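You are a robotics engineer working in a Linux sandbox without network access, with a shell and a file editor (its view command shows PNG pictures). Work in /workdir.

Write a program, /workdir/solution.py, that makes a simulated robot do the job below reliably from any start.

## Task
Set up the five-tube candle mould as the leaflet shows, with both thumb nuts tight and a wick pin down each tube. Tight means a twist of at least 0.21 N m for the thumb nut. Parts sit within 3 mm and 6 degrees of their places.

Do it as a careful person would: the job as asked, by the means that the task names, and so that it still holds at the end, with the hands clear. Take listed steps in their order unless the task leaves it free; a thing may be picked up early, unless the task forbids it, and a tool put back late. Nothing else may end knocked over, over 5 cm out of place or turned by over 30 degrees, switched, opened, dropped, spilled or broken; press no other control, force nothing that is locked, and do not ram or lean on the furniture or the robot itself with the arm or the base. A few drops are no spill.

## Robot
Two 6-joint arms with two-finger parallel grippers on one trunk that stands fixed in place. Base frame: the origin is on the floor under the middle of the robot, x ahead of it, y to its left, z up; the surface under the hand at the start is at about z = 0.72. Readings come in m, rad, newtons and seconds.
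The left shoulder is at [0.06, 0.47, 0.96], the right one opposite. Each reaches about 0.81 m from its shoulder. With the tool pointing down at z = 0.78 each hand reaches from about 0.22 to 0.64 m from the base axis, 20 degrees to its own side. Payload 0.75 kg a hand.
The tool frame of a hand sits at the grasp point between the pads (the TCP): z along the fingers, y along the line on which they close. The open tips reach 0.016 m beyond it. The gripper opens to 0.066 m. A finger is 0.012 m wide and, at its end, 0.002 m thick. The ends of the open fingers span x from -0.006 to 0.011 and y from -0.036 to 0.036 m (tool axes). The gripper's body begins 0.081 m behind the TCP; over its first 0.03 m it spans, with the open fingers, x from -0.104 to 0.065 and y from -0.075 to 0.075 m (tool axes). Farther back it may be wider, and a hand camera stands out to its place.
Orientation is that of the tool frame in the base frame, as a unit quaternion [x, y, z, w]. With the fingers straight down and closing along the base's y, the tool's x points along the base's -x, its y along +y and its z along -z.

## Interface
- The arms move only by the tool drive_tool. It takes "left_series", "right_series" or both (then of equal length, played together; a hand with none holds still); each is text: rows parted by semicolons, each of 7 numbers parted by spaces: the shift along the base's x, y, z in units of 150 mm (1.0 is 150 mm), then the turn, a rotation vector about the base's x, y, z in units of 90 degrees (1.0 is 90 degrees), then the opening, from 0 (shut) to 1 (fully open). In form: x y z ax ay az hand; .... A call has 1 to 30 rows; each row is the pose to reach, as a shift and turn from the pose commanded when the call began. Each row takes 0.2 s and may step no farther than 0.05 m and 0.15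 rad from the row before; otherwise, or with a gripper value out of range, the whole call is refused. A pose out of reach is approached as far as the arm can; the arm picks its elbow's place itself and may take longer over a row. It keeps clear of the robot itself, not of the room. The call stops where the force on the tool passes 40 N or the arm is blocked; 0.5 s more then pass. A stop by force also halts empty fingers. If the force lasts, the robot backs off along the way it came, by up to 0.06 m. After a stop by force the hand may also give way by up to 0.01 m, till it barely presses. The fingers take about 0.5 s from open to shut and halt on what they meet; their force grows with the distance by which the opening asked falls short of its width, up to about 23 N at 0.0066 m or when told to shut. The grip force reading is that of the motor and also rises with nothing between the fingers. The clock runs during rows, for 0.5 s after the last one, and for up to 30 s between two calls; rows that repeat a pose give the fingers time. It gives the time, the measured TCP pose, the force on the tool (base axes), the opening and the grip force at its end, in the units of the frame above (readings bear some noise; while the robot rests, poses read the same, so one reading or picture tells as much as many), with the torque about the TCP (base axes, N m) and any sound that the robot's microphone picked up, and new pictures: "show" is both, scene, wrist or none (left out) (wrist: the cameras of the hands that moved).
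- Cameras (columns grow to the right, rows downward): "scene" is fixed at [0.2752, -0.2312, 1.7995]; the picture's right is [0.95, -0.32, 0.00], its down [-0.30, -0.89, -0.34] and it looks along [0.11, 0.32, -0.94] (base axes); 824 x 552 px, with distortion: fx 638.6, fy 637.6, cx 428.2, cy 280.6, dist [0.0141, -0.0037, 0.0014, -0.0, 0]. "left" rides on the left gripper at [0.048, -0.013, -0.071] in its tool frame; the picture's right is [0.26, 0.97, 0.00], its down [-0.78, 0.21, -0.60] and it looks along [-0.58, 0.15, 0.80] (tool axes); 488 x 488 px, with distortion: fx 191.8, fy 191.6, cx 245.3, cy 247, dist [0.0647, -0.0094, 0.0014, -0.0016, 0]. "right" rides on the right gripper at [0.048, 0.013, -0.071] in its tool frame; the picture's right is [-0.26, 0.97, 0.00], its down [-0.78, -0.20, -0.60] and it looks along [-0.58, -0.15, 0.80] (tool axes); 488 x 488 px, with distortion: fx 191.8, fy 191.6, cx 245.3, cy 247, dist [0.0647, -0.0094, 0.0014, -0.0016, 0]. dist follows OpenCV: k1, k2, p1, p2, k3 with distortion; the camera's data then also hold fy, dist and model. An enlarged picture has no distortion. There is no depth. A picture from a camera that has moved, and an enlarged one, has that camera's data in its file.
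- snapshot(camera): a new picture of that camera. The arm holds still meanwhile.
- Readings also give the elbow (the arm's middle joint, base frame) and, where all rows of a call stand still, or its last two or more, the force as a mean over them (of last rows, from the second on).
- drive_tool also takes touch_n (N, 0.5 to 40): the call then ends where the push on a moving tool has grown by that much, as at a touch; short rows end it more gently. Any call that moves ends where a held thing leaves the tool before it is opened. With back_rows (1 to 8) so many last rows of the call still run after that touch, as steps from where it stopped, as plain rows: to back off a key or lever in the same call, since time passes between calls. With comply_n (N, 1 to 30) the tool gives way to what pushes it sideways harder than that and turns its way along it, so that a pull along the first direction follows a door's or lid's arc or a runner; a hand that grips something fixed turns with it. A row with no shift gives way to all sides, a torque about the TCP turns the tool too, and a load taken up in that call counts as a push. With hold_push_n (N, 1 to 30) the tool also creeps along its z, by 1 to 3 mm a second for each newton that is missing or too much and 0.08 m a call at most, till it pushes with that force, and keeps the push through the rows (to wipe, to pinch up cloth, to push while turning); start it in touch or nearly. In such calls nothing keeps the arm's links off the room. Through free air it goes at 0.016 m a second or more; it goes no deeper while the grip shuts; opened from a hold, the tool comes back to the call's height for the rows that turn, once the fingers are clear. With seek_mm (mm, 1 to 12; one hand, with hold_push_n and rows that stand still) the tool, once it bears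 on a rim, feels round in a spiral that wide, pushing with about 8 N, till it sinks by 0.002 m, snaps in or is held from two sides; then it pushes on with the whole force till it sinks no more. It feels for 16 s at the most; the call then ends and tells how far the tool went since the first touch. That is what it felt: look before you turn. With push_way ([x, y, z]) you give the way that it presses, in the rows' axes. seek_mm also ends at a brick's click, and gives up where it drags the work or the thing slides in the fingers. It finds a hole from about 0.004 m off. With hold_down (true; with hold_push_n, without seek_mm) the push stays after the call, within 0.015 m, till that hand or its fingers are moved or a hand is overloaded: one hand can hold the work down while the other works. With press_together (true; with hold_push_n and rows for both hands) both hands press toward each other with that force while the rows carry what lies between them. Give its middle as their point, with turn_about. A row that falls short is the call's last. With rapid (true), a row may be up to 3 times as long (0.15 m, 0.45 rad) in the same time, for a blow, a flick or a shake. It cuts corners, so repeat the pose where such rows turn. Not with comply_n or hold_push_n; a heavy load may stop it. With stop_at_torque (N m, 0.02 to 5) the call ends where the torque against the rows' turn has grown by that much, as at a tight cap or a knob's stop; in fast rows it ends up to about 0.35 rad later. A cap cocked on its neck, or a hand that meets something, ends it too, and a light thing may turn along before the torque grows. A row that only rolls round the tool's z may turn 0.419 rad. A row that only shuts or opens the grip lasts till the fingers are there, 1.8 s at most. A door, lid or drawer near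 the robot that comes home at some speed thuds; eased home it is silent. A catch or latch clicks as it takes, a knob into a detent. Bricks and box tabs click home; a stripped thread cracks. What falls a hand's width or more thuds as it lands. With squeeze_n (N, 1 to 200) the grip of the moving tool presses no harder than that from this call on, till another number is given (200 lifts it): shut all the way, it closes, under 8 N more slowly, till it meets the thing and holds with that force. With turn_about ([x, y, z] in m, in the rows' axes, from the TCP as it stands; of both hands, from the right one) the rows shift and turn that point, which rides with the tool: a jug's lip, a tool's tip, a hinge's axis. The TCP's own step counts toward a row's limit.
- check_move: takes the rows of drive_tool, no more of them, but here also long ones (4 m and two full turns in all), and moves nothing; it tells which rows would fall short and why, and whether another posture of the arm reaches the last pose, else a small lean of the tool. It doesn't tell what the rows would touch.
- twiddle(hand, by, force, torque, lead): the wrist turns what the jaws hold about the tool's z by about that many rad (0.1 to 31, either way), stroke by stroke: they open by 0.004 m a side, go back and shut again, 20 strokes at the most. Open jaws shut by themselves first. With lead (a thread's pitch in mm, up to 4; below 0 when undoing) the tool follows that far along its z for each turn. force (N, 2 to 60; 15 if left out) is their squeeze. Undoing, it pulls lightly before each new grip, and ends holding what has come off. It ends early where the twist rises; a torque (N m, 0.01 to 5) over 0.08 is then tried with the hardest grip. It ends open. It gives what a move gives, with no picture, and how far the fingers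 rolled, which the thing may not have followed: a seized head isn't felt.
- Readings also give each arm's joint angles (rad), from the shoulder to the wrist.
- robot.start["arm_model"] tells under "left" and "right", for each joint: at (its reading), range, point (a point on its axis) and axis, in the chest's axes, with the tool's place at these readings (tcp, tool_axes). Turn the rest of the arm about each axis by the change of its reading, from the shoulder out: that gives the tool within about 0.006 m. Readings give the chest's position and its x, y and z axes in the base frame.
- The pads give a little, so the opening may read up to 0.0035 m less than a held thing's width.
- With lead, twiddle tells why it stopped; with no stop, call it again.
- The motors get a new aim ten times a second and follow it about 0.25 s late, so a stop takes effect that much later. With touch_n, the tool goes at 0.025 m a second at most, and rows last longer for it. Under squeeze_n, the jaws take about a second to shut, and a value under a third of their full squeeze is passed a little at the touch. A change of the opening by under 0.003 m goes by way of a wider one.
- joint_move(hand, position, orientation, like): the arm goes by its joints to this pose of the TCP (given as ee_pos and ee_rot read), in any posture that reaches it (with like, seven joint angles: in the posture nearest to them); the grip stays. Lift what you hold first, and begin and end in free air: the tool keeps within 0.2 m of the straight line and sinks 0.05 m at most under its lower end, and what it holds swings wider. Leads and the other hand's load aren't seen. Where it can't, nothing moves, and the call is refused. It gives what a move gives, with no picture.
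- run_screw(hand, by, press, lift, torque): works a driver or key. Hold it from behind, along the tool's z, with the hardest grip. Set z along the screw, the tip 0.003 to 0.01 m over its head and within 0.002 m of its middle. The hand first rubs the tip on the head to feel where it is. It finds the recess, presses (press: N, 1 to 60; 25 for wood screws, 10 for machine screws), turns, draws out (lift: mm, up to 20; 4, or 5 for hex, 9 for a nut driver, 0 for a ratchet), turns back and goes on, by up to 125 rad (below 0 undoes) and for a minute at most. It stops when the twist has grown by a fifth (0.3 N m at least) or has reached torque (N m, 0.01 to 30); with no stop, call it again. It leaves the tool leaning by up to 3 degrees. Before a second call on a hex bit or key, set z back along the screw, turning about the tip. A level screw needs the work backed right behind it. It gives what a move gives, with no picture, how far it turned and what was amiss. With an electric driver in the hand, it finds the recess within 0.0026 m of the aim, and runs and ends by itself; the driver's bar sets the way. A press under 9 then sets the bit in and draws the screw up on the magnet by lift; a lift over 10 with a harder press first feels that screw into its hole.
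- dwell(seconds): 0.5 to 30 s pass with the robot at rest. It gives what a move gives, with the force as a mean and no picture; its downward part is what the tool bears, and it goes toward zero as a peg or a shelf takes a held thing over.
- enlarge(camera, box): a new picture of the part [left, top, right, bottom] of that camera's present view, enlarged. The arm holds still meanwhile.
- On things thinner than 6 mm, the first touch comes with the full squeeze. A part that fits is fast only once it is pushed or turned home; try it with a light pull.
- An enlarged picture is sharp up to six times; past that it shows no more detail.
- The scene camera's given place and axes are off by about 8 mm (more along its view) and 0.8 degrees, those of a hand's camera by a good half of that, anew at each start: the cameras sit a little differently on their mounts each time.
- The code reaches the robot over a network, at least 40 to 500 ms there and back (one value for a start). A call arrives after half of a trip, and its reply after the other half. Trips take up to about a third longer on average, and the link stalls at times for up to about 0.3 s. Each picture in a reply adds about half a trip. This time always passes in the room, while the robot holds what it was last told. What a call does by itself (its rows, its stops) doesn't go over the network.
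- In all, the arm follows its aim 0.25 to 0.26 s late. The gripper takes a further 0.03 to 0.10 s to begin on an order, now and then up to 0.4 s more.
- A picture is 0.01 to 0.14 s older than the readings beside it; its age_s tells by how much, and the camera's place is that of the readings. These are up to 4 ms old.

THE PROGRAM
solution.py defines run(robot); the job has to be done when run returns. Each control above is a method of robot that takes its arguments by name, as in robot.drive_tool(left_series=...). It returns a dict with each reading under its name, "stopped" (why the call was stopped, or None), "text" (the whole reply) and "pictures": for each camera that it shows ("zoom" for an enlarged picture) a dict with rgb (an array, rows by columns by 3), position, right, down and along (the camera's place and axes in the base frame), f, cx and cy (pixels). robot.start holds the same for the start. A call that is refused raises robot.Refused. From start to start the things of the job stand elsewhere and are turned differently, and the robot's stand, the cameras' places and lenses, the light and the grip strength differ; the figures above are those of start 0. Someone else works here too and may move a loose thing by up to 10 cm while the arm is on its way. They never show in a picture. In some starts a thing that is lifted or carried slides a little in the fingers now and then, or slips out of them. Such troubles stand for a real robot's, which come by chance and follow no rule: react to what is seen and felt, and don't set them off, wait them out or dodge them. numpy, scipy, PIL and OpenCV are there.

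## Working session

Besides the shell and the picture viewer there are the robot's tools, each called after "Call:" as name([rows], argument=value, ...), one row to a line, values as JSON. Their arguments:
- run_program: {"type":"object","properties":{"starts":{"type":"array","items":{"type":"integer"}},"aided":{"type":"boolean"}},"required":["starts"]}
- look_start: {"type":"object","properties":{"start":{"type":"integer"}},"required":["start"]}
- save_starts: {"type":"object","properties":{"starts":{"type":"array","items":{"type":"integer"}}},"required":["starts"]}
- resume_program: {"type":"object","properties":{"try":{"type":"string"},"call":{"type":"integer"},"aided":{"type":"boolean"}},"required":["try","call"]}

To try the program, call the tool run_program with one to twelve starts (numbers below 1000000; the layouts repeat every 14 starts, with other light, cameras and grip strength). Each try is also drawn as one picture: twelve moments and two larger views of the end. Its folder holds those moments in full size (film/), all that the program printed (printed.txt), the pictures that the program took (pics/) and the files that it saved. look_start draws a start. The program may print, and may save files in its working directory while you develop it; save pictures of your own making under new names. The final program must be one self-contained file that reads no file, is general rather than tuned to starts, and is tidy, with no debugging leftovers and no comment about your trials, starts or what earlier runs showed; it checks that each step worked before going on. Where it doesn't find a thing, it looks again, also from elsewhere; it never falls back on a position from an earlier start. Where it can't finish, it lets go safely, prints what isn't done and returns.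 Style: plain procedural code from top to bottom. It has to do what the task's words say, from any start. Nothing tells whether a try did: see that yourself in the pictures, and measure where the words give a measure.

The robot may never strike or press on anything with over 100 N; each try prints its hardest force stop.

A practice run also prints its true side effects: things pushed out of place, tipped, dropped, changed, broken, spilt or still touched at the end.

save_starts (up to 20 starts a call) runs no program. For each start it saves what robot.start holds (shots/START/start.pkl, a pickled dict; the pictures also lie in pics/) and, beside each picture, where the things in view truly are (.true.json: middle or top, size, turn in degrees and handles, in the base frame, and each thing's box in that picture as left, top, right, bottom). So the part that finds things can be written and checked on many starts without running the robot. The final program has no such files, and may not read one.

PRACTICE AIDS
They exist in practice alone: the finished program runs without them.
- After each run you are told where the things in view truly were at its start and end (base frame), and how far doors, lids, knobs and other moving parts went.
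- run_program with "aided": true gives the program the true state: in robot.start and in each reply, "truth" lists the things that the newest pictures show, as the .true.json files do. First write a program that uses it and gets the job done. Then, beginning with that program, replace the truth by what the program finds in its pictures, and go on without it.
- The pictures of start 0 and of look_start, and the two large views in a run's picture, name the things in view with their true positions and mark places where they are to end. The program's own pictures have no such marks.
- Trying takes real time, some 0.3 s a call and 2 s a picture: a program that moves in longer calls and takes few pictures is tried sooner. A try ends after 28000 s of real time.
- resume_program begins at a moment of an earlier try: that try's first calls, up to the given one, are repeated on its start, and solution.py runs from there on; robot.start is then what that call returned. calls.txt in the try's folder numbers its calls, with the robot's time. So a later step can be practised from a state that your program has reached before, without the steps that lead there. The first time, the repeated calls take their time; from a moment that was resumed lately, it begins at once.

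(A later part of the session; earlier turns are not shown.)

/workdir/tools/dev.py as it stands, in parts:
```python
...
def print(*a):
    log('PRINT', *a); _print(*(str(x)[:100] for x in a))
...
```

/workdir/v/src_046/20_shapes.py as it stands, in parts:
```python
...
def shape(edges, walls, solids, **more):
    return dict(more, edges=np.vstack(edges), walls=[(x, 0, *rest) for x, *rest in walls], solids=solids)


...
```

Call:
run_program(starts=[152,153,154,155,156,157,158,159,160,161,162,163])

```text
start 152: the program ran to its end; ended at 2116 s after 1259 calls; force stops 0; side effects: none; picture: runs/046_start152/film.png
truly, at the start (base frame, m): mould base middle [0.46, 0.059, 0.794], turned -91.0 degrees; tip seal middle [0.439, 0.496, 0.735], turned 3.0 degrees; mould tube middle [0.27, 0.109, 0.76], turned -166.0 degrees; wick pin middle [0.517, -0.19, 0.785], turned -66.0 degrees; tip seal middle [0.338, 0.138, 0.735], turned -5.0 degrees; mould tube middle [0.441, 0.344, 0.76], turned -107.0 degrees; wick pin middle [0.538, -0.235, 0.785], turned -66.0 degrees; tip seal middle [0.345, 0.213, 0.735], turned -52.0 degrees; mould tube middle [0.296, -0.011, 0.76], turned -3.0 degrees; wick pin middle [0.558, -0.281, 0.785], turned -66.0 degrees; tip seal middle [0.544, 0.5, 0.735], turned 165.0 degrees; mould tube middle [0.357, 0.374, 0.76], turned 97.0 degrees; wick pin middle [0.573, -0.192, 0.785], turned -66.0 degrees; tip seal middle [0.439, 0.416, 0.735], turned -99.0 degrees; mould tube middle [0.289, 0.057, 0.76], turned -62.0 degrees; wick pin middle [0.593, -0.238, 0.785], turned -66.0 degrees
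truly, at the end (base frame, m): mould base middle [0.46, 0.059, 0.794], turned -91.0 degrees; tip seal middle [0.461, 0.099, 0.745], turned -34.0 degrees; mould tube middle [0.46, 0.059, 0.788], turned -177.0 degrees; wick pin middle [0.462, 0.138, 0.81], turned -76.0 degrees; tip seal middle [0.458, -0.021, 0.745], turned 143.0 degrees; mould tube middle [0.461, 0.099, 0.788], turned -125.0 degrees; wick pin middle [0.459, -0.021, 0.81], turned -24.0 degrees; tip seal middle [0.459, 0.019, 0.745], turned -50.0 degrees; mould tube middle [0.457, -0.021, 0.788], turned 15.0 degrees; wick pin middle [0.459, 0.019, 0.81], turned -45.0 degrees; tip seal middle [0.462, 0.139, 0.745], turned 115.0 degrees; mould tube middle [0.462, 0.139, 0.788], turned 45.0 degrees; wick pin middle [0.461, 0.099, 0.81], turned 29.0 degrees; tip seal middle [0.46, 0.059, 0.745], turned -148.0 degrees; mould tube middle [0.458, 0.019, 0.788], turned -84.0 degrees; wick pin middle [0.46, 0.058, 0.81], turned -35.0 degrees
Setback: the seal is not where it was
The mould is set up.

start 153: the program ran to its end; ended at 1946 s after 1286 calls; force stops 0; side effects: none; picture: runs/046_start153/film.png
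truly, at the start (base frame, m): mould base middle [0.44, 0.106, 0.794], turned -97.0 degrees; tip seal middle [0.661, 0.43, 0.735], turned -25.0 degrees; mould tube middle [0.268, 0.359, 0.76], turned -126.0 degrees; wick pin middle [0.531, -0.133, 0.785], turned -72.0 degrees; tip seal middle [0.352, 0.26, 0.735], turned 103.0 degrees; mould tube middle [0.297, 0.265, 0.76], turned 147.0 degrees; wick pin middle [0.547, -0.181, 0.785], turned -72.0 degrees; tip seal middle [0.291, 0.072, 0.735], turned 123.0 degrees; mould tube middle [0.482, 0.413, 0.76], turned 100.0 degrees; wick pin middle [0.562, -0.229, 0.785], turned -72.0 degrees; tip seal middle [0.239, 0.31, 0.735], turned 78.0 degrees; mould tube middle [0.434, 0.353, 0.76], turned 175.0 degrees; wick pin middle [0.587, -0.142, 0.785], turned -72.0 degrees; tip seal middle [0.455, 0.523, 0.735], turned 161.0 degrees; mould tube middle [0.74, 0.46, 0.76], turned -75.0 degrees; wick pin middle [0.602, -0.19, 0.785], turned -72.0 degrees
truly, at the end (base frame, m): mould base middle [0.44, 0.106, 0.794], turned -97.0 degrees; tip seal middle [0.446, 0.146, 0.745], turned 59.0 degrees; mould tube middle [0.441, 0.107, 0.788], turned -14.0 degrees; wick pin middle [0.45, 0.185, 0.81], turned -46.0 degrees; tip seal middle [0.436, 0.067, 0.745], turned 45.0 degrees; mould tube middle [0.432, 0.026, 0.788], turned 150.0 degrees; wick pin middle [0.436, 0.066, 0.81], turned -36.0 degrees; tip seal middle [0.431, 0.026, 0.745], turned -84.0 degrees; mould tube middle [0.445, 0.147, 0.788], turned 73.0 degrees; wick pin middle [0.431, 0.027, 0.81], turned -38.0 degrees; tip seal middle [0.441, 0.106, 0.745], turned -180.0 degrees; mould tube middle [0.436, 0.067, 0.788], turned 148.0 degrees; wick pin middle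 [0.445, 0.145, 0.81], turned -48.0 degrees; tip seal middle [0.45, 0.185, 0.745], turned 63.0 degrees; mould tube middle [0.45, 0.186, 0.788], turned -171.0 degrees; wick pin middle [0.44, 0.106, 0.81], turned -59.0 degrees
The mould is set up.

start 154: the program ran to its end; ended at 2301 s after 1522 calls; force stops 0; side effects: none; picture: runs/046_start154/film.png
truly, at the start (base frame, m): mould base middle [0.51, 0.097, 0.794], turned -89.0 degrees; tip seal middle [0.51, 0.387, 0.735], turned 94.0 degrees; mould tube middle [0.714, 0.343, 0.76], turned -38.0 degrees; wick pin middle [0.524, -0.13, 0.785], turned -73.0 degrees; tip seal middle [0.25, 0.338, 0.735], turned 48.0 degrees; mould tube middle [0.699, 0.148, 0.76], turned 11.0 degrees; wick pin middle [0.539, -0.178, 0.785], turned -73.0 degrees; tip seal middle [0.521, 0.505, 0.735], turned -43.0 degrees; mould tube middle [0.383, 0.104, 0.76], turned 86.0 degrees; wick pin middle [0.554, -0.226, 0.785], turned -73.0 degrees; tip seal middle [0.696, 0.512, 0.735], turned 121.0 degrees; mould tube middle [0.421, 0.162, 0.76], turned -114.0 degrees; wick pin middle [0.579, -0.139, 0.785], turned -73.0 degrees; tip seal middle [0.315, 0.288, 0.735], turned -57.0 degrees; mould tube middle [0.392, 0.255, 0.76], turned 150.0 degrees; wick pin middle [0.594, -0.187, 0.785], turned -73.0 degrees
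truly, at the end (base frame, m): mould base middle [0.514, 0.097, 0.794], turned -89.0 degrees; tip seal middle [0.514, 0.096, 0.745], turned 59.0 degrees; mould tube middle [0.513, 0.177, 0.788], turned -119.0 degrees; wick pin middle [0.513, 0.176, 0.81], turned 1.0 degrees; tip seal middle [0.515, 0.056, 0.745], turned -175.0 degrees; mould tube middle [0.515, 0.056, 0.788], turned -130.0 degrees; wick pin middle [0.515, 0.097, 0.81], turned -154.0 degrees; tip seal middle [0.513, 0.137, 0.745], turned -93.0 degrees; mould tube middle [0.516, 0.017, 0.788], turned 65.0 degrees; wick pin middle [0.516, 0.017, 0.81], turned -66.0 degrees; tip seal middle [0.512, 0.176, 0.745], turned -180.0 degrees; mould tube middle [0.514, 0.097, 0.788], turned -153.0 degrees; wick pin middle [0.514, 0.136, 0.81], turned -42.0 degrees; tip seal middle [0.516, 0.017, 0.745], turned 151.0 degrees; mould tube middle [0.513, 0.137, 0.788], turned 141.0 degrees; wick pin middle [0.515, 0.057, 0.81], turned -73.0 degrees
Setback: the seal is not where it was
The mould is set up.

start 155: the program ran to its end; ended at 1958 s after 1199 calls; force stops 0; side effects: none; picture: runs/046_start155/film.png
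truly, at the start (base frame, m): mould base middle [0.341, 0.014, 0.794], turned -98.0 degrees; tip seal middle [0.43, 0.258, 0.735], turned -178.0 degrees; mould tube middle [0.392, 0.485, 0.76], turned -25.0 degrees; wick pin middle [0.442, -0.114, 0.785], turned -79.0 degrees; tip seal middle [0.464, 0.339, 0.735], turned 92.0 degrees; mould tube middle [0.467, 0.075, 0.76], turned -100.0 degrees; wick pin middle [0.452, -0.164, 0.785], turned -79.0 degrees; tip seal middle [0.666, 0.382, 0.735], turned -15.0 degrees; mould tube middle [0.285, 0.288, 0.76], turned 0.0 degrees; wick pin middle [0.461, -0.213, 0.785], turned -79.0 degrees; tip seal middle [0.246, 0.15, 0.735], turned 163.0 degrees; mould tube middle [0.498, 0.475, 0.76], turned 56.0 degrees; wick pin middle [0.496, -0.13, 0.785], turned -79.0 degrees; tip seal middle [0.459, 0.198, 0.735], turned -1.0 degrees; mould tube middle [0.366, 0.374, 0.76], turned 149.0 degrees; wick pin middle [0.505, -0.179, 0.785], turned -79.0 degrees
truly, at the end (base frame, m): mould base middle [0.34, 0.013, 0.794], turned -98.0 degrees; tip seal middle [0.34, 0.013, 0.745], turned 153.0 degrees; mould tube middle [0.351, 0.093, 0.788], turned -113.0 degrees; wick pin middle [0.334, -0.026, 0.81], turned -82.0 degrees; tip seal middle [0.346, 0.053, 0.745], turned 54.0 degrees; mould tube middle [0.329, -0.065, 0.788], turned -147.0 degrees; wick pin middle [0.34, 0.014, 0.81], turned -40.0 degrees; tip seal middle [0.351, 0.093, 0.745], turned 28.0 degrees; mould tube middle [0.335, -0.026, 0.788], turned -111.0 degrees; wick pin middle [0.346, 0.053, 0.81], turned -56.0 degrees; tip seal middle [0.329, -0.066, 0.745], turned -153.0 degrees; mould tube middle [0.345, 0.053, 0.788], turned -22.0 degrees; wick pin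 middle [0.351, 0.093, 0.81], turned -39.0 degrees; tip seal middle [0.334, -0.026, 0.745], turned -41.0 degrees; mould tube middle [0.34, 0.013, 0.788], turned 110.0 degrees; wick pin middle [0.328, -0.066, 0.81], turned -85.0 degrees
Setback: the pin does not sit in its place
The mould is set up.

start 156: the program ran to its end; ended at 2104 s after 1297 calls; force stops 0; side effects: none; picture: runs/046_start156/film.png
truly, at the start (base frame, m): mould base middle [0.278, 0.247, 0.794], turned -65.0 degrees; tip seal middle [0.295, 0.446, 0.735], turned 103.0 degrees; mould tube middle [0.239, 0.44, 0.76], turned 149.0 degrees; wick pin middle [0.548, -0.108, 0.785], turned -103.0 degrees; tip seal middle [0.457, 0.431, 0.735], turned -123.0 degrees; mould tube middle [0.421, 0.177, 0.76], turned 15.0 degrees; wick pin middle [0.537, -0.157, 0.785], turned -103.0 degrees; tip seal middle [0.367, 0.006, 0.735], turned -11.0 degrees; mould tube middle [0.721, 0.376, 0.76], turned 177.0 degrees; wick pin middle [0.526, -0.206, 0.785], turned -103.0 degrees; tip seal middle [0.626, 0.15, 0.735], turned -8.0 degrees; mould tube middle [0.425, 0.367, 0.76], turned 27.0 degrees; wick pin middle [0.591, -0.144, 0.785], turned -103.0 degrees; tip seal middle [0.488, 0.525, 0.735], turned -126.0 degrees; mould tube middle [0.41, 0.307, 0.76], turned 13.0 degrees; wick pin middle [0.58, -0.193, 0.785], turned -103.0 degrees
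truly, at the end (base frame, m): mould base middle [0.278, 0.247, 0.794], turned -66.0 degrees; tip seal middle [0.262, 0.284, 0.745], turned 70.0 degrees; mould tube middle [0.245, 0.321, 0.788], turned 113.0 degrees; wick pin middle [0.245, 0.32, 0.81], turned 149.0 degrees; tip seal middle [0.278, 0.247, 0.745], turned -160.0 degrees; mould tube middle [0.31, 0.173, 0.788], turned -4.0 degrees; wick pin middle [0.277, 0.247, 0.81], turned -49.0 degrees; tip seal middle [0.31, 0.173, 0.745], turned -149.0 degrees; mould tube middle [0.262, 0.284, 0.788], turned -69.0 degrees; wick pin middle [0.31, 0.174, 0.81], turned 30.0 degrees; tip seal middle [0.294, 0.21, 0.745], turned -136.0 degrees; mould tube middle [0.277, 0.247, 0.788], turned 0.0 degrees; wick pin middle [0.261, 0.283, 0.81], turned -1.0 degrees; tip seal middle [0.245, 0.32, 0.745], turned 178.0 degrees; mould tube middle [0.293, 0.211, 0.788], turned -14.0 degrees; wick pin middle [0.294, 0.21, 0.81], turned -80.0 degrees
Setback: the right hand can't set the pin down there
The mould is set up.

start 157: the program ran to its end; ended at 2060 s after 1209 calls; force stops 0; side effects: none; picture: runs/046_start157/film.png
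truly, at the start (base frame, m): mould base middle [0.438, -0.042, 0.794], turned -92.0 degrees; tip seal middle [0.472, 0.287, 0.735], turned -177.0 degrees; mould tube middle [0.297, 0.032, 0.76], turned -34.0 degrees; wick pin middle [0.496, -0.253, 0.785], turned -59.0 degrees; tip seal middle [0.24, 0.032, 0.735], turned -28.0 degrees; mould tube middle [0.449, 0.211, 0.76], turned 138.0 degrees; wick pin middle [0.522, -0.296, 0.785], turned -59.0 degrees; tip seal middle [0.259, 0.117, 0.735], turned 75.0 degrees; mould tube middle [0.685, 0.277, 0.76], turned -177.0 degrees; wick pin middle [0.547, -0.339, 0.785], turned -59.0 degrees; tip seal middle [0.653, 0.36, 0.735], turned 20.0 degrees; mould tube middle [0.538, 0.216, 0.764], turned -37.0 degrees; wick pin middle [0.552, -0.249, 0.785], turned -59.0 degrees; tip seal middle [0.395, 0.331, 0.735], turned 113.0 degrees; mould tube middle [0.465, 0.358, 0.76], turned 135.0 degrees; wick pin middle [0.578, -0.292, 0.785], turned -59.0 degrees
truly, at the end (base frame, m): mould base middle [0.438, -0.042, 0.794], turned -92.0 degrees; tip seal middle [0.439, -0.042, 0.745], turned 118.0 degrees; mould tube middle [0.435, -0.121, 0.788], turned -17.0 degrees; wick pin middle [0.436, -0.122, 0.81], turned -42.0 degrees; tip seal middle [0.435, -0.122, 0.745], turned 113.0 degrees; mould tube middle [0.44, -0.001, 0.788], turned -142.0 degrees; wick pin middle [0.441, -0.002, 0.81], turned -41.0 degrees; tip seal middle [0.437, -0.082, 0.745], turned -177.0 degrees; mould tube middle [0.437, -0.081, 0.788], turned 53.0 degrees; wick pin middle [0.437, -0.082, 0.81], turned -53.0 degrees; tip seal middle [0.442, 0.038, 0.745], turned 27.0 degrees; mould tube middle [0.438, -0.042, 0.788], turned -62.0 degrees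; wick pin middle [0.439, -0.041, 0.81], turned -12.0 degrees; tip seal middle [0.44, -0.002, 0.745], turned 42.0 degrees; mould tube middle [0.442, 0.038, 0.788], turned 63.0 degrees; wick pin middle [0.442, 0.038, 0.81], turned -21.0 degrees
Setback: the bar is not where it was
Setback: the tube does not go in
The mould is set up.

start 158: the program ran to its end; ended at 2103 s after 1136 calls; force stops 0; side effects: none; picture: runs/046_start158/film.png
truly, at the start (base frame, m): mould base middle [0.342, 0.101, 0.794], turned 120.0 degrees; tip seal middle [0.679, 0.368, 0.735], turned 83.0 degrees; mould tube middle [0.375, 0.284, 0.76], turned -39.0 degrees; wick pin middle [0.468, -0.195, 0.785], turned -75.0 degrees; tip seal middle [0.429, 0.451, 0.735], turned 73.0 degrees; mould tube middle [0.482, 0.241, 0.76], turned -53.0 degrees; wick pin middle [0.481, -0.243, 0.785], turned -75.0 degrees; tip seal middle [0.362, 0.356, 0.735], turned -170.0 degrees; mould tube middle [0.534, 0.426, 0.76], turned -101.0 degrees; wick pin middle [0.495, -0.291, 0.785], turned -75.0 degrees; tip seal middle [0.285, 0.385, 0.735], turned 118.0 degrees; mould tube middle [0.447, 0.321, 0.76], turned 92.0 degrees; wick pin middle [0.523, -0.206, 0.785], turned -75.0 degrees; tip seal middle [0.414, 0.393, 0.735], turned 56.0 degrees; mould tube middle [0.473, 0.39, 0.76], turned -159.0 degrees; wick pin middle [0.536, -0.254, 0.785], turned -75.0 degrees
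truly, at the end (base frame, m): mould base middle [0.346, 0.104, 0.794], turned 122.0 degrees; tip seal middle [0.367, 0.069, 0.745], turned 34.0 degrees; mould tube middle [0.367, 0.07, 0.788], turned -58.0 degrees; wick pin middle [0.346, 0.104, 0.81], turned -92.0 degrees; tip seal middle [0.304, 0.172, 0.745], turned -26.0 degrees; mould tube middle [0.388, 0.035, 0.788], turned -90.0 degrees; wick pin middle [0.367, 0.07, 0.81], turned -31.0 degrees; tip seal middle [0.388, 0.035, 0.745], turned -48.0 degrees; mould tube middle [0.304, 0.172, 0.788], turned -151.0 degrees; wick pin middle [0.388, 0.035, 0.81], turned -56.0 degrees; tip seal middle [0.346, 0.103, 0.745], turned 88.0 degrees; mould tube middle [0.346, 0.103, 0.788], turned 61.0 degrees; wick pin middle [0.304, 0.172, 0.81], turned -114.0 degrees; tip seal middle [0.325, 0.138, 0.745], turned 28.0 degrees; mould tube middle [0.325, 0.138, 0.788], turned 162.0 degrees; wick pin middle [0.325, 0.138, 0.81], turned -63.0 degrees
The mould is set up.

start 159: the program ran to its end; ended at 2400 s after 1396 calls; force stops 0; side effects: none; picture: runs/046_start159/film.png
truly, at the start (base frame, m): mould base middle [0.335, -0.095, 0.794], turned -69.0 degrees; tip seal middle [0.43, 0.35, 0.735], turned -95.0 degrees; mould tube middle [0.494, 0.143, 0.76], turned 75.0 degrees; wick pin middle [0.512, -0.127, 0.785], turned -90.0 degrees; tip seal middle [0.409, 0.114, 0.735], turned -33.0 degrees; mould tube middle [0.453, 0.207, 0.76], turned 156.0 degrees; wick pin middle [0.512, -0.177, 0.785], turned -90.0 degrees; tip seal middle [0.613, 0.48, 0.735], turned 119.0 degrees; mould tube middle [0.474, 0.028, 0.76], turned -13.0 degrees; wick pin middle [0.512, -0.227,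 0.785], turned -90.0 degrees; tip seal middle [0.477, 0.082, 0.735], turned 144.0 degrees; mould tube middle [0.398, 0.521, 0.76], turned 117.0 degrees; wick pin middle [0.562, -0.152, 0.785], turned -90.0 degrees; tip seal middle [0.461, 0.468, 0.735], turned -132.0 degrees; mould tube middle [0.523, 0.293, 0.76], turned 159.0 degrees; wick pin middle [0.562, -0.202, 0.785], turned -90.0 degrees
truly, at the end (base frame, m): mould base middle [0.336, -0.095, 0.794], turned -69.0 degrees; tip seal middle [0.336, -0.094, 0.745], turned -103.0 degrees; mould tube middle [0.35, -0.132, 0.788], turned 68.0 degrees; wick pin middle [0.35, -0.132, 0.81], turned -106.0 degrees; tip seal middle [0.35, -0.132, 0.745], turned -133.0 degrees; mould tube middle [0.322, -0.057, 0.788], turned 137.0 degrees; wick pin middle [0.321, -0.057, 0.81], turned -83.0 degrees; tip seal middle [0.365, -0.169, 0.745], turned -136.0 degrees; mould tube middle [0.364, -0.169, 0.788], turned 38.0 degrees; wick pin middle [0.307, -0.02, 0.81], turned -79.0 degrees; tip seal middle [0.307, -0.02, 0.745], turned 179.0 degrees; mould tube middle [0.335, -0.094, 0.788], turned 6.0 degrees; wick pin middle [0.365, -0.169, 0.81], turned -100.0 degrees; tip seal middle [0.322, -0.057, 0.745], turned 9.0 degrees; mould tube middle [0.307, -0.02, 0.788], turned 112.0 degrees; wick pin middle [0.336, -0.095, 0.81], turned -100.0 degrees
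Setback: the tube does not go in
The mould is set up.

start 160: the program ran to its end; ended at 2606 s after 1384 calls; force stops 0; side effects: none; picture: runs/046_start160/film.png
truly, at the start (base frame, m): mould base middle [0.454, 0.072, 0.794], turned -93.0 degrees; tip seal middle [0.328, 0.092, 0.735], turned -3.0 degrees; mould tube middle [0.432, 0.475, 0.76], turned 9.0 degrees; wick pin middle [0.577, -0.145, 0.785], turned -110.0 degrees; tip seal middle [0.462, 0.322, 0.735], turned 121.0 degrees; mould tube middle [0.46, 0.387, 0.76], turned -73.0 degrees; wick pin middle [0.56, -0.192, 0.785], turned -110.0 degrees; tip seal middle [0.297, 0.186, 0.735], turned 107.0 degrees; mould tube middle [0.369, -0.029, 0.76], turned -162.0 degrees; wick pin middle [0.543, -0.239, 0.785], turned -110.0 degrees; tip seal middle [0.343, 0.34, 0.735], turned 21.0 degrees; mould tube middle [0.655, 0.282, 0.76], turned 90.0 degrees; wick pin middle [0.616, -0.186, 0.785], turned -110.0 degrees; tip seal middle [0.396, 0.268, 0.735], turned 55.0 degrees; mould tube middle [0.322, 0.237, 0.76], turned -127.0 degrees; wick pin middle [0.599, -0.233, 0.785], turned -110.0 degrees
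truly, at the end (base frame, m): mould base middle [0.457, 0.074, 0.794], turned -92.0 degrees; tip seal middle [0.454, -0.006, 0.745], turned 114.0 degrees; mould tube middle [0.459, 0.155, 0.788], turned -58.0 degrees; wick pin middle [0.46, 0.154, 0.81], turned -93.0 degrees; tip seal middle [0.458, 0.114, 0.745], turned 130.0 degrees; mould tube middle [0.458, 0.114, 0.788], turned 177.0 degrees; wick pin middle [0.455, 0.034, 0.81], turned -87.0 degrees; tip seal middle [0.455, 0.034, 0.745], turned 21.0 degrees; mould tube middle [0.455, -0.006, 0.788], turned -134.0 degrees; wick pin middle [0.455, -0.005, 0.81], turned -74.0 degrees; tip seal middle [0.46, 0.154, 0.745], turned -69.0 degrees; mould tube middle [0.457, 0.075, 0.788], turned 27.0 degrees; wick pin middle [0.458, 0.115, 0.81], turned -133.0 degrees; tip seal middle [0.457, 0.074, 0.745], turned -48.0 degrees; mould tube middle [0.456, 0.034, 0.788], turned -135.0 degrees; wick pin middle [0.457, 0.075, 0.81], turned -100.0 degrees
Setback: the bar has left the fingers
Setback: the bar is not where it was
The mould is set up.

start 161: the program ran to its end; ended at 2208 s after 1136 calls; force stops 0; side effects: none; picture: runs/046_start161/film.png
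truly, at the start (base frame, m): mould base middle [0.333, -0.079, 0.794], turned -60.0 degrees; tip seal middle [0.307, 0.254, 0.735], turned 48.0 degrees; mould tube middle [0.606, 0.334, 0.76], turned -163.0 degrees; wick pin middle [0.499, -0.219, 0.785], turned -97.0 degrees; tip seal middle [0.265, 0.336, 0.735], turned -6.0 degrees; mould tube middle [0.423, 0.113, 0.76], turned -15.0 degrees; wick pin middle [0.493, -0.268, 0.785], turned -97.0 degrees; tip seal middle [0.341, 0.109, 0.735], turned 95.0 degrees; mould tube middle [0.554, 0.386, 0.76], turned 88.0 degrees; wick pin middle [0.486, -0.318, 0.785], turned -97.0 degrees; tip seal middle [0.467, 0.294, 0.735], turned -28.0 degrees; mould tube middle [0.455, 0.188, 0.76], turned -174.0 degrees; wick pin middle [0.545, -0.25, 0.785], turned -97.0 degrees; tip seal middle [0.238, 0.142, 0.735], turned 179.0 degrees; mould tube middle [0.391, 0.23, 0.76], turned -125.0 degrees; wick pin middle [0.539, -0.299, 0.785], turned -97.0 degrees
truly, at the end (base frame, m): mould base middle [0.333, -0.077, 0.794], turned -59.0 degrees; tip seal middle [0.333, -0.077, 0.745], turned 100.0 degrees; mould tube middle [0.312, -0.043, 0.788], turned 146.0 degrees; wick pin middle [0.292, -0.008, 0.81], turned -65.0 degrees; tip seal middle [0.292, -0.009, 0.745], turned 144.0 degrees; mould tube middle [0.374, -0.146, 0.788], turned 45.0 degrees; wick pin middle [0.354, -0.111, 0.81], turned -69.0 degrees; tip seal middle [0.374, -0.146, 0.745], turned -45.0 degrees; mould tube middle [0.291, -0.008, 0.788], turned 41.0 degrees; wick pin middle [0.313, -0.042, 0.81], turned -60.0 degrees; tip seal middle [0.312, -0.043, 0.745], turned -98.0 degrees; mould tube middle [0.354, -0.111, 0.788], turned -173.0 degrees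; wick pin middle [0.374, -0.145, 0.81], turned 37.0 degrees; tip seal middle [0.354, -0.111, 0.745], turned -49.0 degrees; mould tube middle [0.333, -0.076, 0.788], turned -143.0 degrees; wick pin middle [0.333, -0.076, 0.81], turned -59.0 degrees
The mould is set up.

start 162: the program ran to its end; ended at 2109 s after 1192 calls; force stops 0; side effects: none; picture: runs/046_start162/film.png
truly, at the start (base frame, m): mould base middle [0.451, 0.001, 0.794], turned -87.0 degrees; tip seal middle [0.584, 0.373, 0.735], turned -39.0 degrees; mould tube middle [0.282, 0.3, 0.76], turned -22.0 degrees; wick pin middle [0.586, -0.22, 0.785], turned -99.0 degrees; tip seal middle [0.406, 0.3, 0.735], turned 180.0 degrees; mould tube middle [0.737, 0.284, 0.76], turned 24.0 degrees; wick pin middle [0.578, -0.27, 0.785], turned -99.0 degrees; tip seal middle [0.32, 0.238, 0.735], turned 17.0 degrees; mould tube middle [0.364, -0.039, 0.76], turned 37.0 degrees; wick pin middle [0.571, -0.319, 0.785], turned -99.0 degrees; tip seal middle [0.254, 0.042, 0.735], turned -154.0 degrees; mould tube middle [0.45, 0.205, 0.76], turned 146.0 degrees; wick pin middle [0.632, -0.253, 0.785], turned -99.0 degrees; tip seal middle [0.442, 0.401, 0.735], turned -91.0 degrees; mould tube middle [0.505, 0.196, 0.76], turned 168.0 degrees; wick pin middle [0.624, -0.302, 0.785], turned -99.0 degrees
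truly, at the end (base frame, m): mould base middle [0.453, 0.002, 0.794], turned -86.0 degrees; tip seal middle [0.451, 0.041, 0.745], turned -85.0 degrees; mould tube middle [0.448, 0.081, 0.788], turned 100.0 degrees; wick pin middle [0.448, 0.082, 0.81], turned -53.0 degrees; tip seal middle [0.454, 0.002, 0.745], turned -155.0 degrees; mould tube middle [0.45, 0.041, 0.788], turned 69.0 degrees; wick pin middle [0.451, 0.042, 0.81], turned -55.0 degrees; tip seal middle [0.457, -0.038, 0.745], turned 105.0 degrees; mould tube middle [0.46, -0.078, 0.788], turned 69.0 degrees; wick pin middle [0.46, -0.078, 0.81], turned -117.0 degrees; tip seal middle [0.46, -0.078, 0.745], turned 10.0 degrees; mould tube middle [0.454, 0.001, 0.788], turned 130.0 degrees; wick pin middle [0.454, 0.002, 0.81], turned -66.0 degrees; tip seal middle [0.447, 0.081, 0.745], turned 115.0 degrees; mould tube middle [0.457, -0.038, 0.788], turned 142.0 degrees; wick pin middle [0.457, -0.038, 0.81], turned -67.0 degrees
The mould is set up.

start 163: the program ran to its end; ended at 1841 s after 1111 calls; force stops 0; side effects: none; picture: runs/046_start163/film.png
truly, at the start (base frame, m): mould base middle [0.356, -0.069, 0.794], turned -89.0 degrees; tip seal middle [0.665, 0.209, 0.735], turned 40.0 degrees; mould tube middle [0.407, 0.305, 0.76], turned -23.0 degrees; wick pin middle [0.415, -0.309, 0.785], turned -96.0 degrees; tip seal middle [0.465, 0.282, 0.735], turned 176.0 degrees; mould tube middle [0.464, 0.079, 0.76], turned 88.0 degrees; wick pin middle [0.41, -0.359, 0.785], turned -96.0 degrees; tip seal middle [0.338, 0.143, 0.735], turned 177.0 degrees; mould tube middle [0.455, -0.038, 0.76], turned 133.0 degrees; wick pin middle [0.404, -0.409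, 0.785], turned -96.0 degrees; tip seal middle [0.399, 0.164, 0.735], turned 95.0 degrees; mould tube middle [0.565, 0.302, 0.76], turned -135.0 degrees; wick pin middle [0.462, -0.339, 0.785], turned -96.0 degrees; tip seal middle [0.47, 0.164, 0.735], turned -133.0 degrees; mould tube middle [0.529, 0.251, 0.76], turned 62.0 degrees; wick pin middle [0.457, -0.389, 0.785], turned -96.0 degrees
truly, at the end (base frame, m): mould base middle [0.357, -0.071, 0.794], turned -90.0 degrees; tip seal middle [0.357, -0.032, 0.745], turned 71.0 degrees; mould tube middle [0.357, 0.009, 0.788], turned -57.0 degrees; wick pin middle [0.357, -0.151, 0.81], turned -69.0 degrees; tip seal middle [0.357, 0.009, 0.745], turned 69.0 degrees; mould tube middle [0.357, -0.111, 0.788], turned 57.0 degrees; wick pin middle [0.357, -0.071, 0.81], turned -74.0 degrees; tip seal middle [0.357, -0.151, 0.745], turned -126.0 degrees; mould tube middle [0.357, -0.151, 0.788], turned 163.0 degrees; wick pin middle [0.357, 0.008, 0.81], turned -53.0 degrees; tip seal middle [0.357, -0.111, 0.745], turned 112.0 degrees; mould tube middle [0.357, -0.032, 0.788], turned 175.0 degrees; wick pin middle [0.357, -0.111, 0.81], turned -92.0 degrees; tip seal middle [0.357, -0.071, 0.745], turned -142.0 degrees; mould tube middle [0.357, -0.072, 0.788], turned 1.0 degrees; wick pin middle [0.357, -0.031, 0.81], turned -75.0 degrees
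Setback: the seal is not where it was
Setback: the trough has left the fingers
The mould is set up.
```

```bash
cd /workdir; ls tools; ls runs/046_start152 runs/046_start152/film; ls runs/046_start152/pics | tail -6; python3 -c "
from PIL import Image; import glob
for f in sorted(glob.glob('runs/046_start152/film/*'))[-3:]+['runs/046_start152/film.png']: print(f, Image.open(f).size)"; tail -5 runs/046_start152/calls.txt | cut -c1-250
```

```text
dev.py
dims.py
dims2.py
ed.py
ed2.py
g1.py
g2.py
g3.py
g4.py
g5.py
hand0.py
lag.py
lag2.py
lg.sh
mk_mos.py
mont.py
near.py
nut.sh
off.py
pins.py
rebuild.py
rect.py
refit.py
slides.py
sm.sh
strokes.py
strokes2.py
strokes3.py
t_bar.py
t_cal.py
t_ch.py
t_f26.py
t_park.py
t_pass.py
t_pin.py
t_plan.py
t_slide.py
t_sq.py
t_stock.py
t_swivel.py
top.py
why.py
wig.py
wind.py
runs/046_start152:
calls.txt
film
film.png
pics
printed.txt
solution.py

runs/046_start152/film:
00_0s.png
01_54s.png
02_113s.png
03_232s.png
04_365s.png
05_553s.png
06_800s.png
07_929s.png
08_1114s.png
09_1443s.png
10_1748s.png
11_2116s.png
978_zoom.json
978_zoom.png
991_zoom.json
991_zoom.png
992_zoom.json
992_zoom.png
runs/046_start152/film/09_1443s.png (640, 400)
runs/046_start152/film/10_1748s.png (640, 400)
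runs/046_start152/film/11_2116s.png (640, 400)
runs/046_start152/film.png (1280, 1000)
1255 2107.9 s drive_tool
1256 2110.0 s drive_tool
1257 2110.2 s enlarge
1258 2111.3 s drive_tool
1259 2116.1 s drive_tool
```

View /workdir/runs/046_start160/film.png

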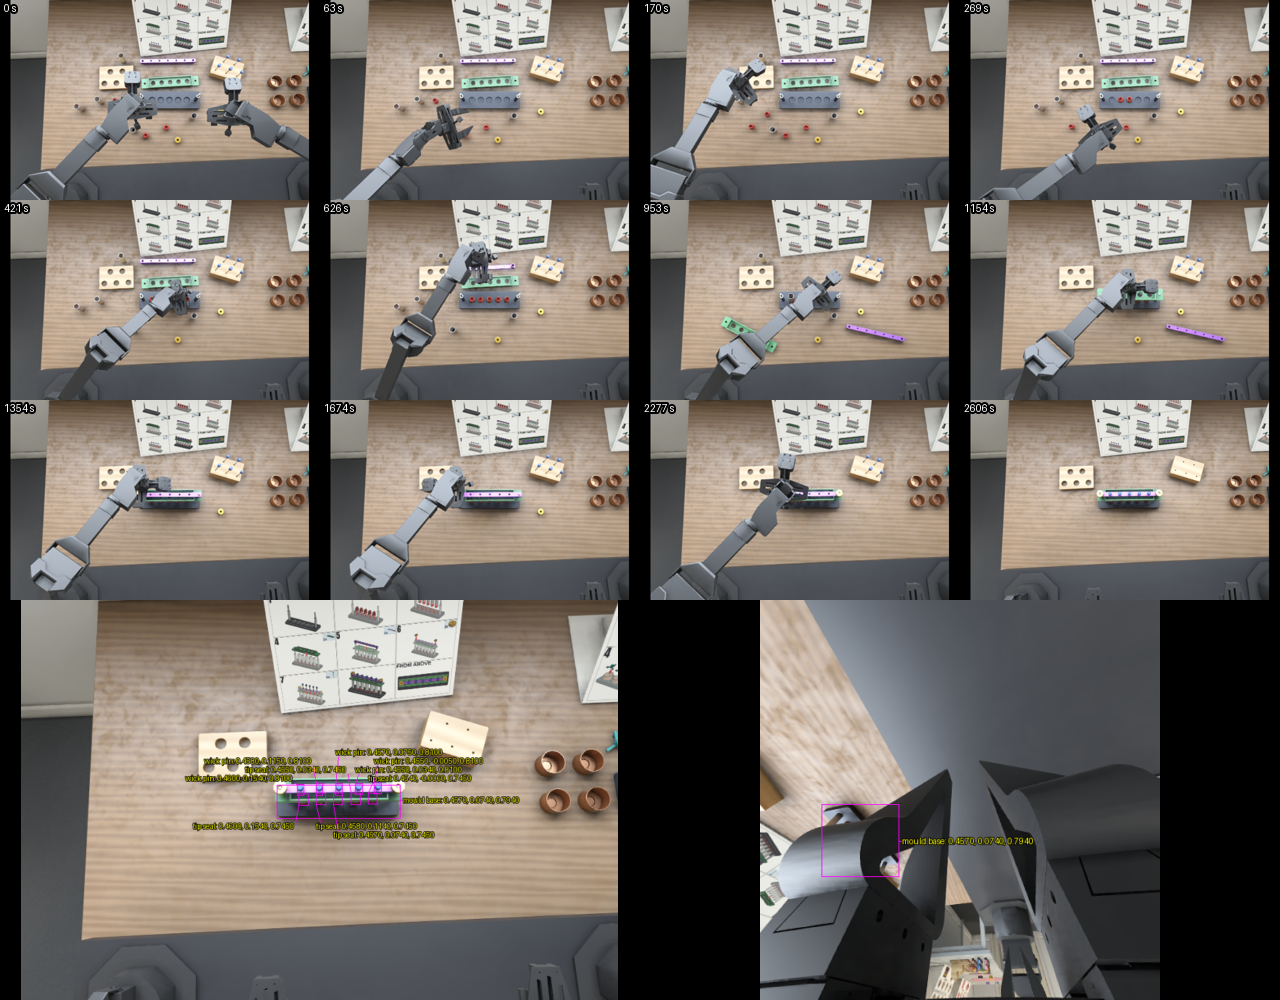

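```bash
cd /workdir && python3 - <<'E'
import cv2, glob, numpy as np, re, os
def tile(ims, cols, size, name):
    out = []
    for lab, im in ims:
        h, w = im.shape[:2]; s = min(size[0] / w, size[1] / h)
        im = cv2.resize(im, None, fx=s, fy=s, interpolation=cv2.INTER_CUBIC if s > 1 else cv2.INTER_AREA)
        c = np.zeros((size[1], size[0], 3), 'u1'); c[:im.shape[0], :im.shape[1]] = im[:size[1], :size[0]]
        cv2.putText(c, lab, (4, 22), 0, .7, (255, 0, 255), 2); out.append(c)
    while len(out) % cols: out.append(out[0] * 0)
    cv2.imwrite(name, np.vstack([np.hstack(out[i:i + cols]) for i in range(0, len(out), cols)]))
S = range(152, 164)
tile([(str(s), cv2.imread(sorted(glob.glob('runs/046_start%d/film/*' % s))[-1])[70:350, 80:560]) for s in S], 3, (620, 362), '/tmp/end.png')
last = lambda s: sorted(glob.glob('runs/046_start%d/pics/*.png' % s), key=lambda f: int(os.path.basename(f).split('_')[0]))[-1]
tile([(str(s), cv2.imread(last(s))) for s in S], 4, (450, 450), '/tmp/last.png')
E
for s in 160 163 155; do echo == $s; cat runs/046_start$s/printed.txt; grep -v 'drive_tool$\|enlarge$\|snapshot$' runs/046_start$s/calls.txt | cut -c1-200 | head -30; done
```

```text
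== 160
Setback: the bar has left the fingers
Setback: the bar is not where it was
The mould is set up.
== 163
Setback: the seal is not where it was
Setback: the trough has left the fingers
The mould is set up.
== 155
Setback: the pin does not sit in its place
The mould is set up.
```

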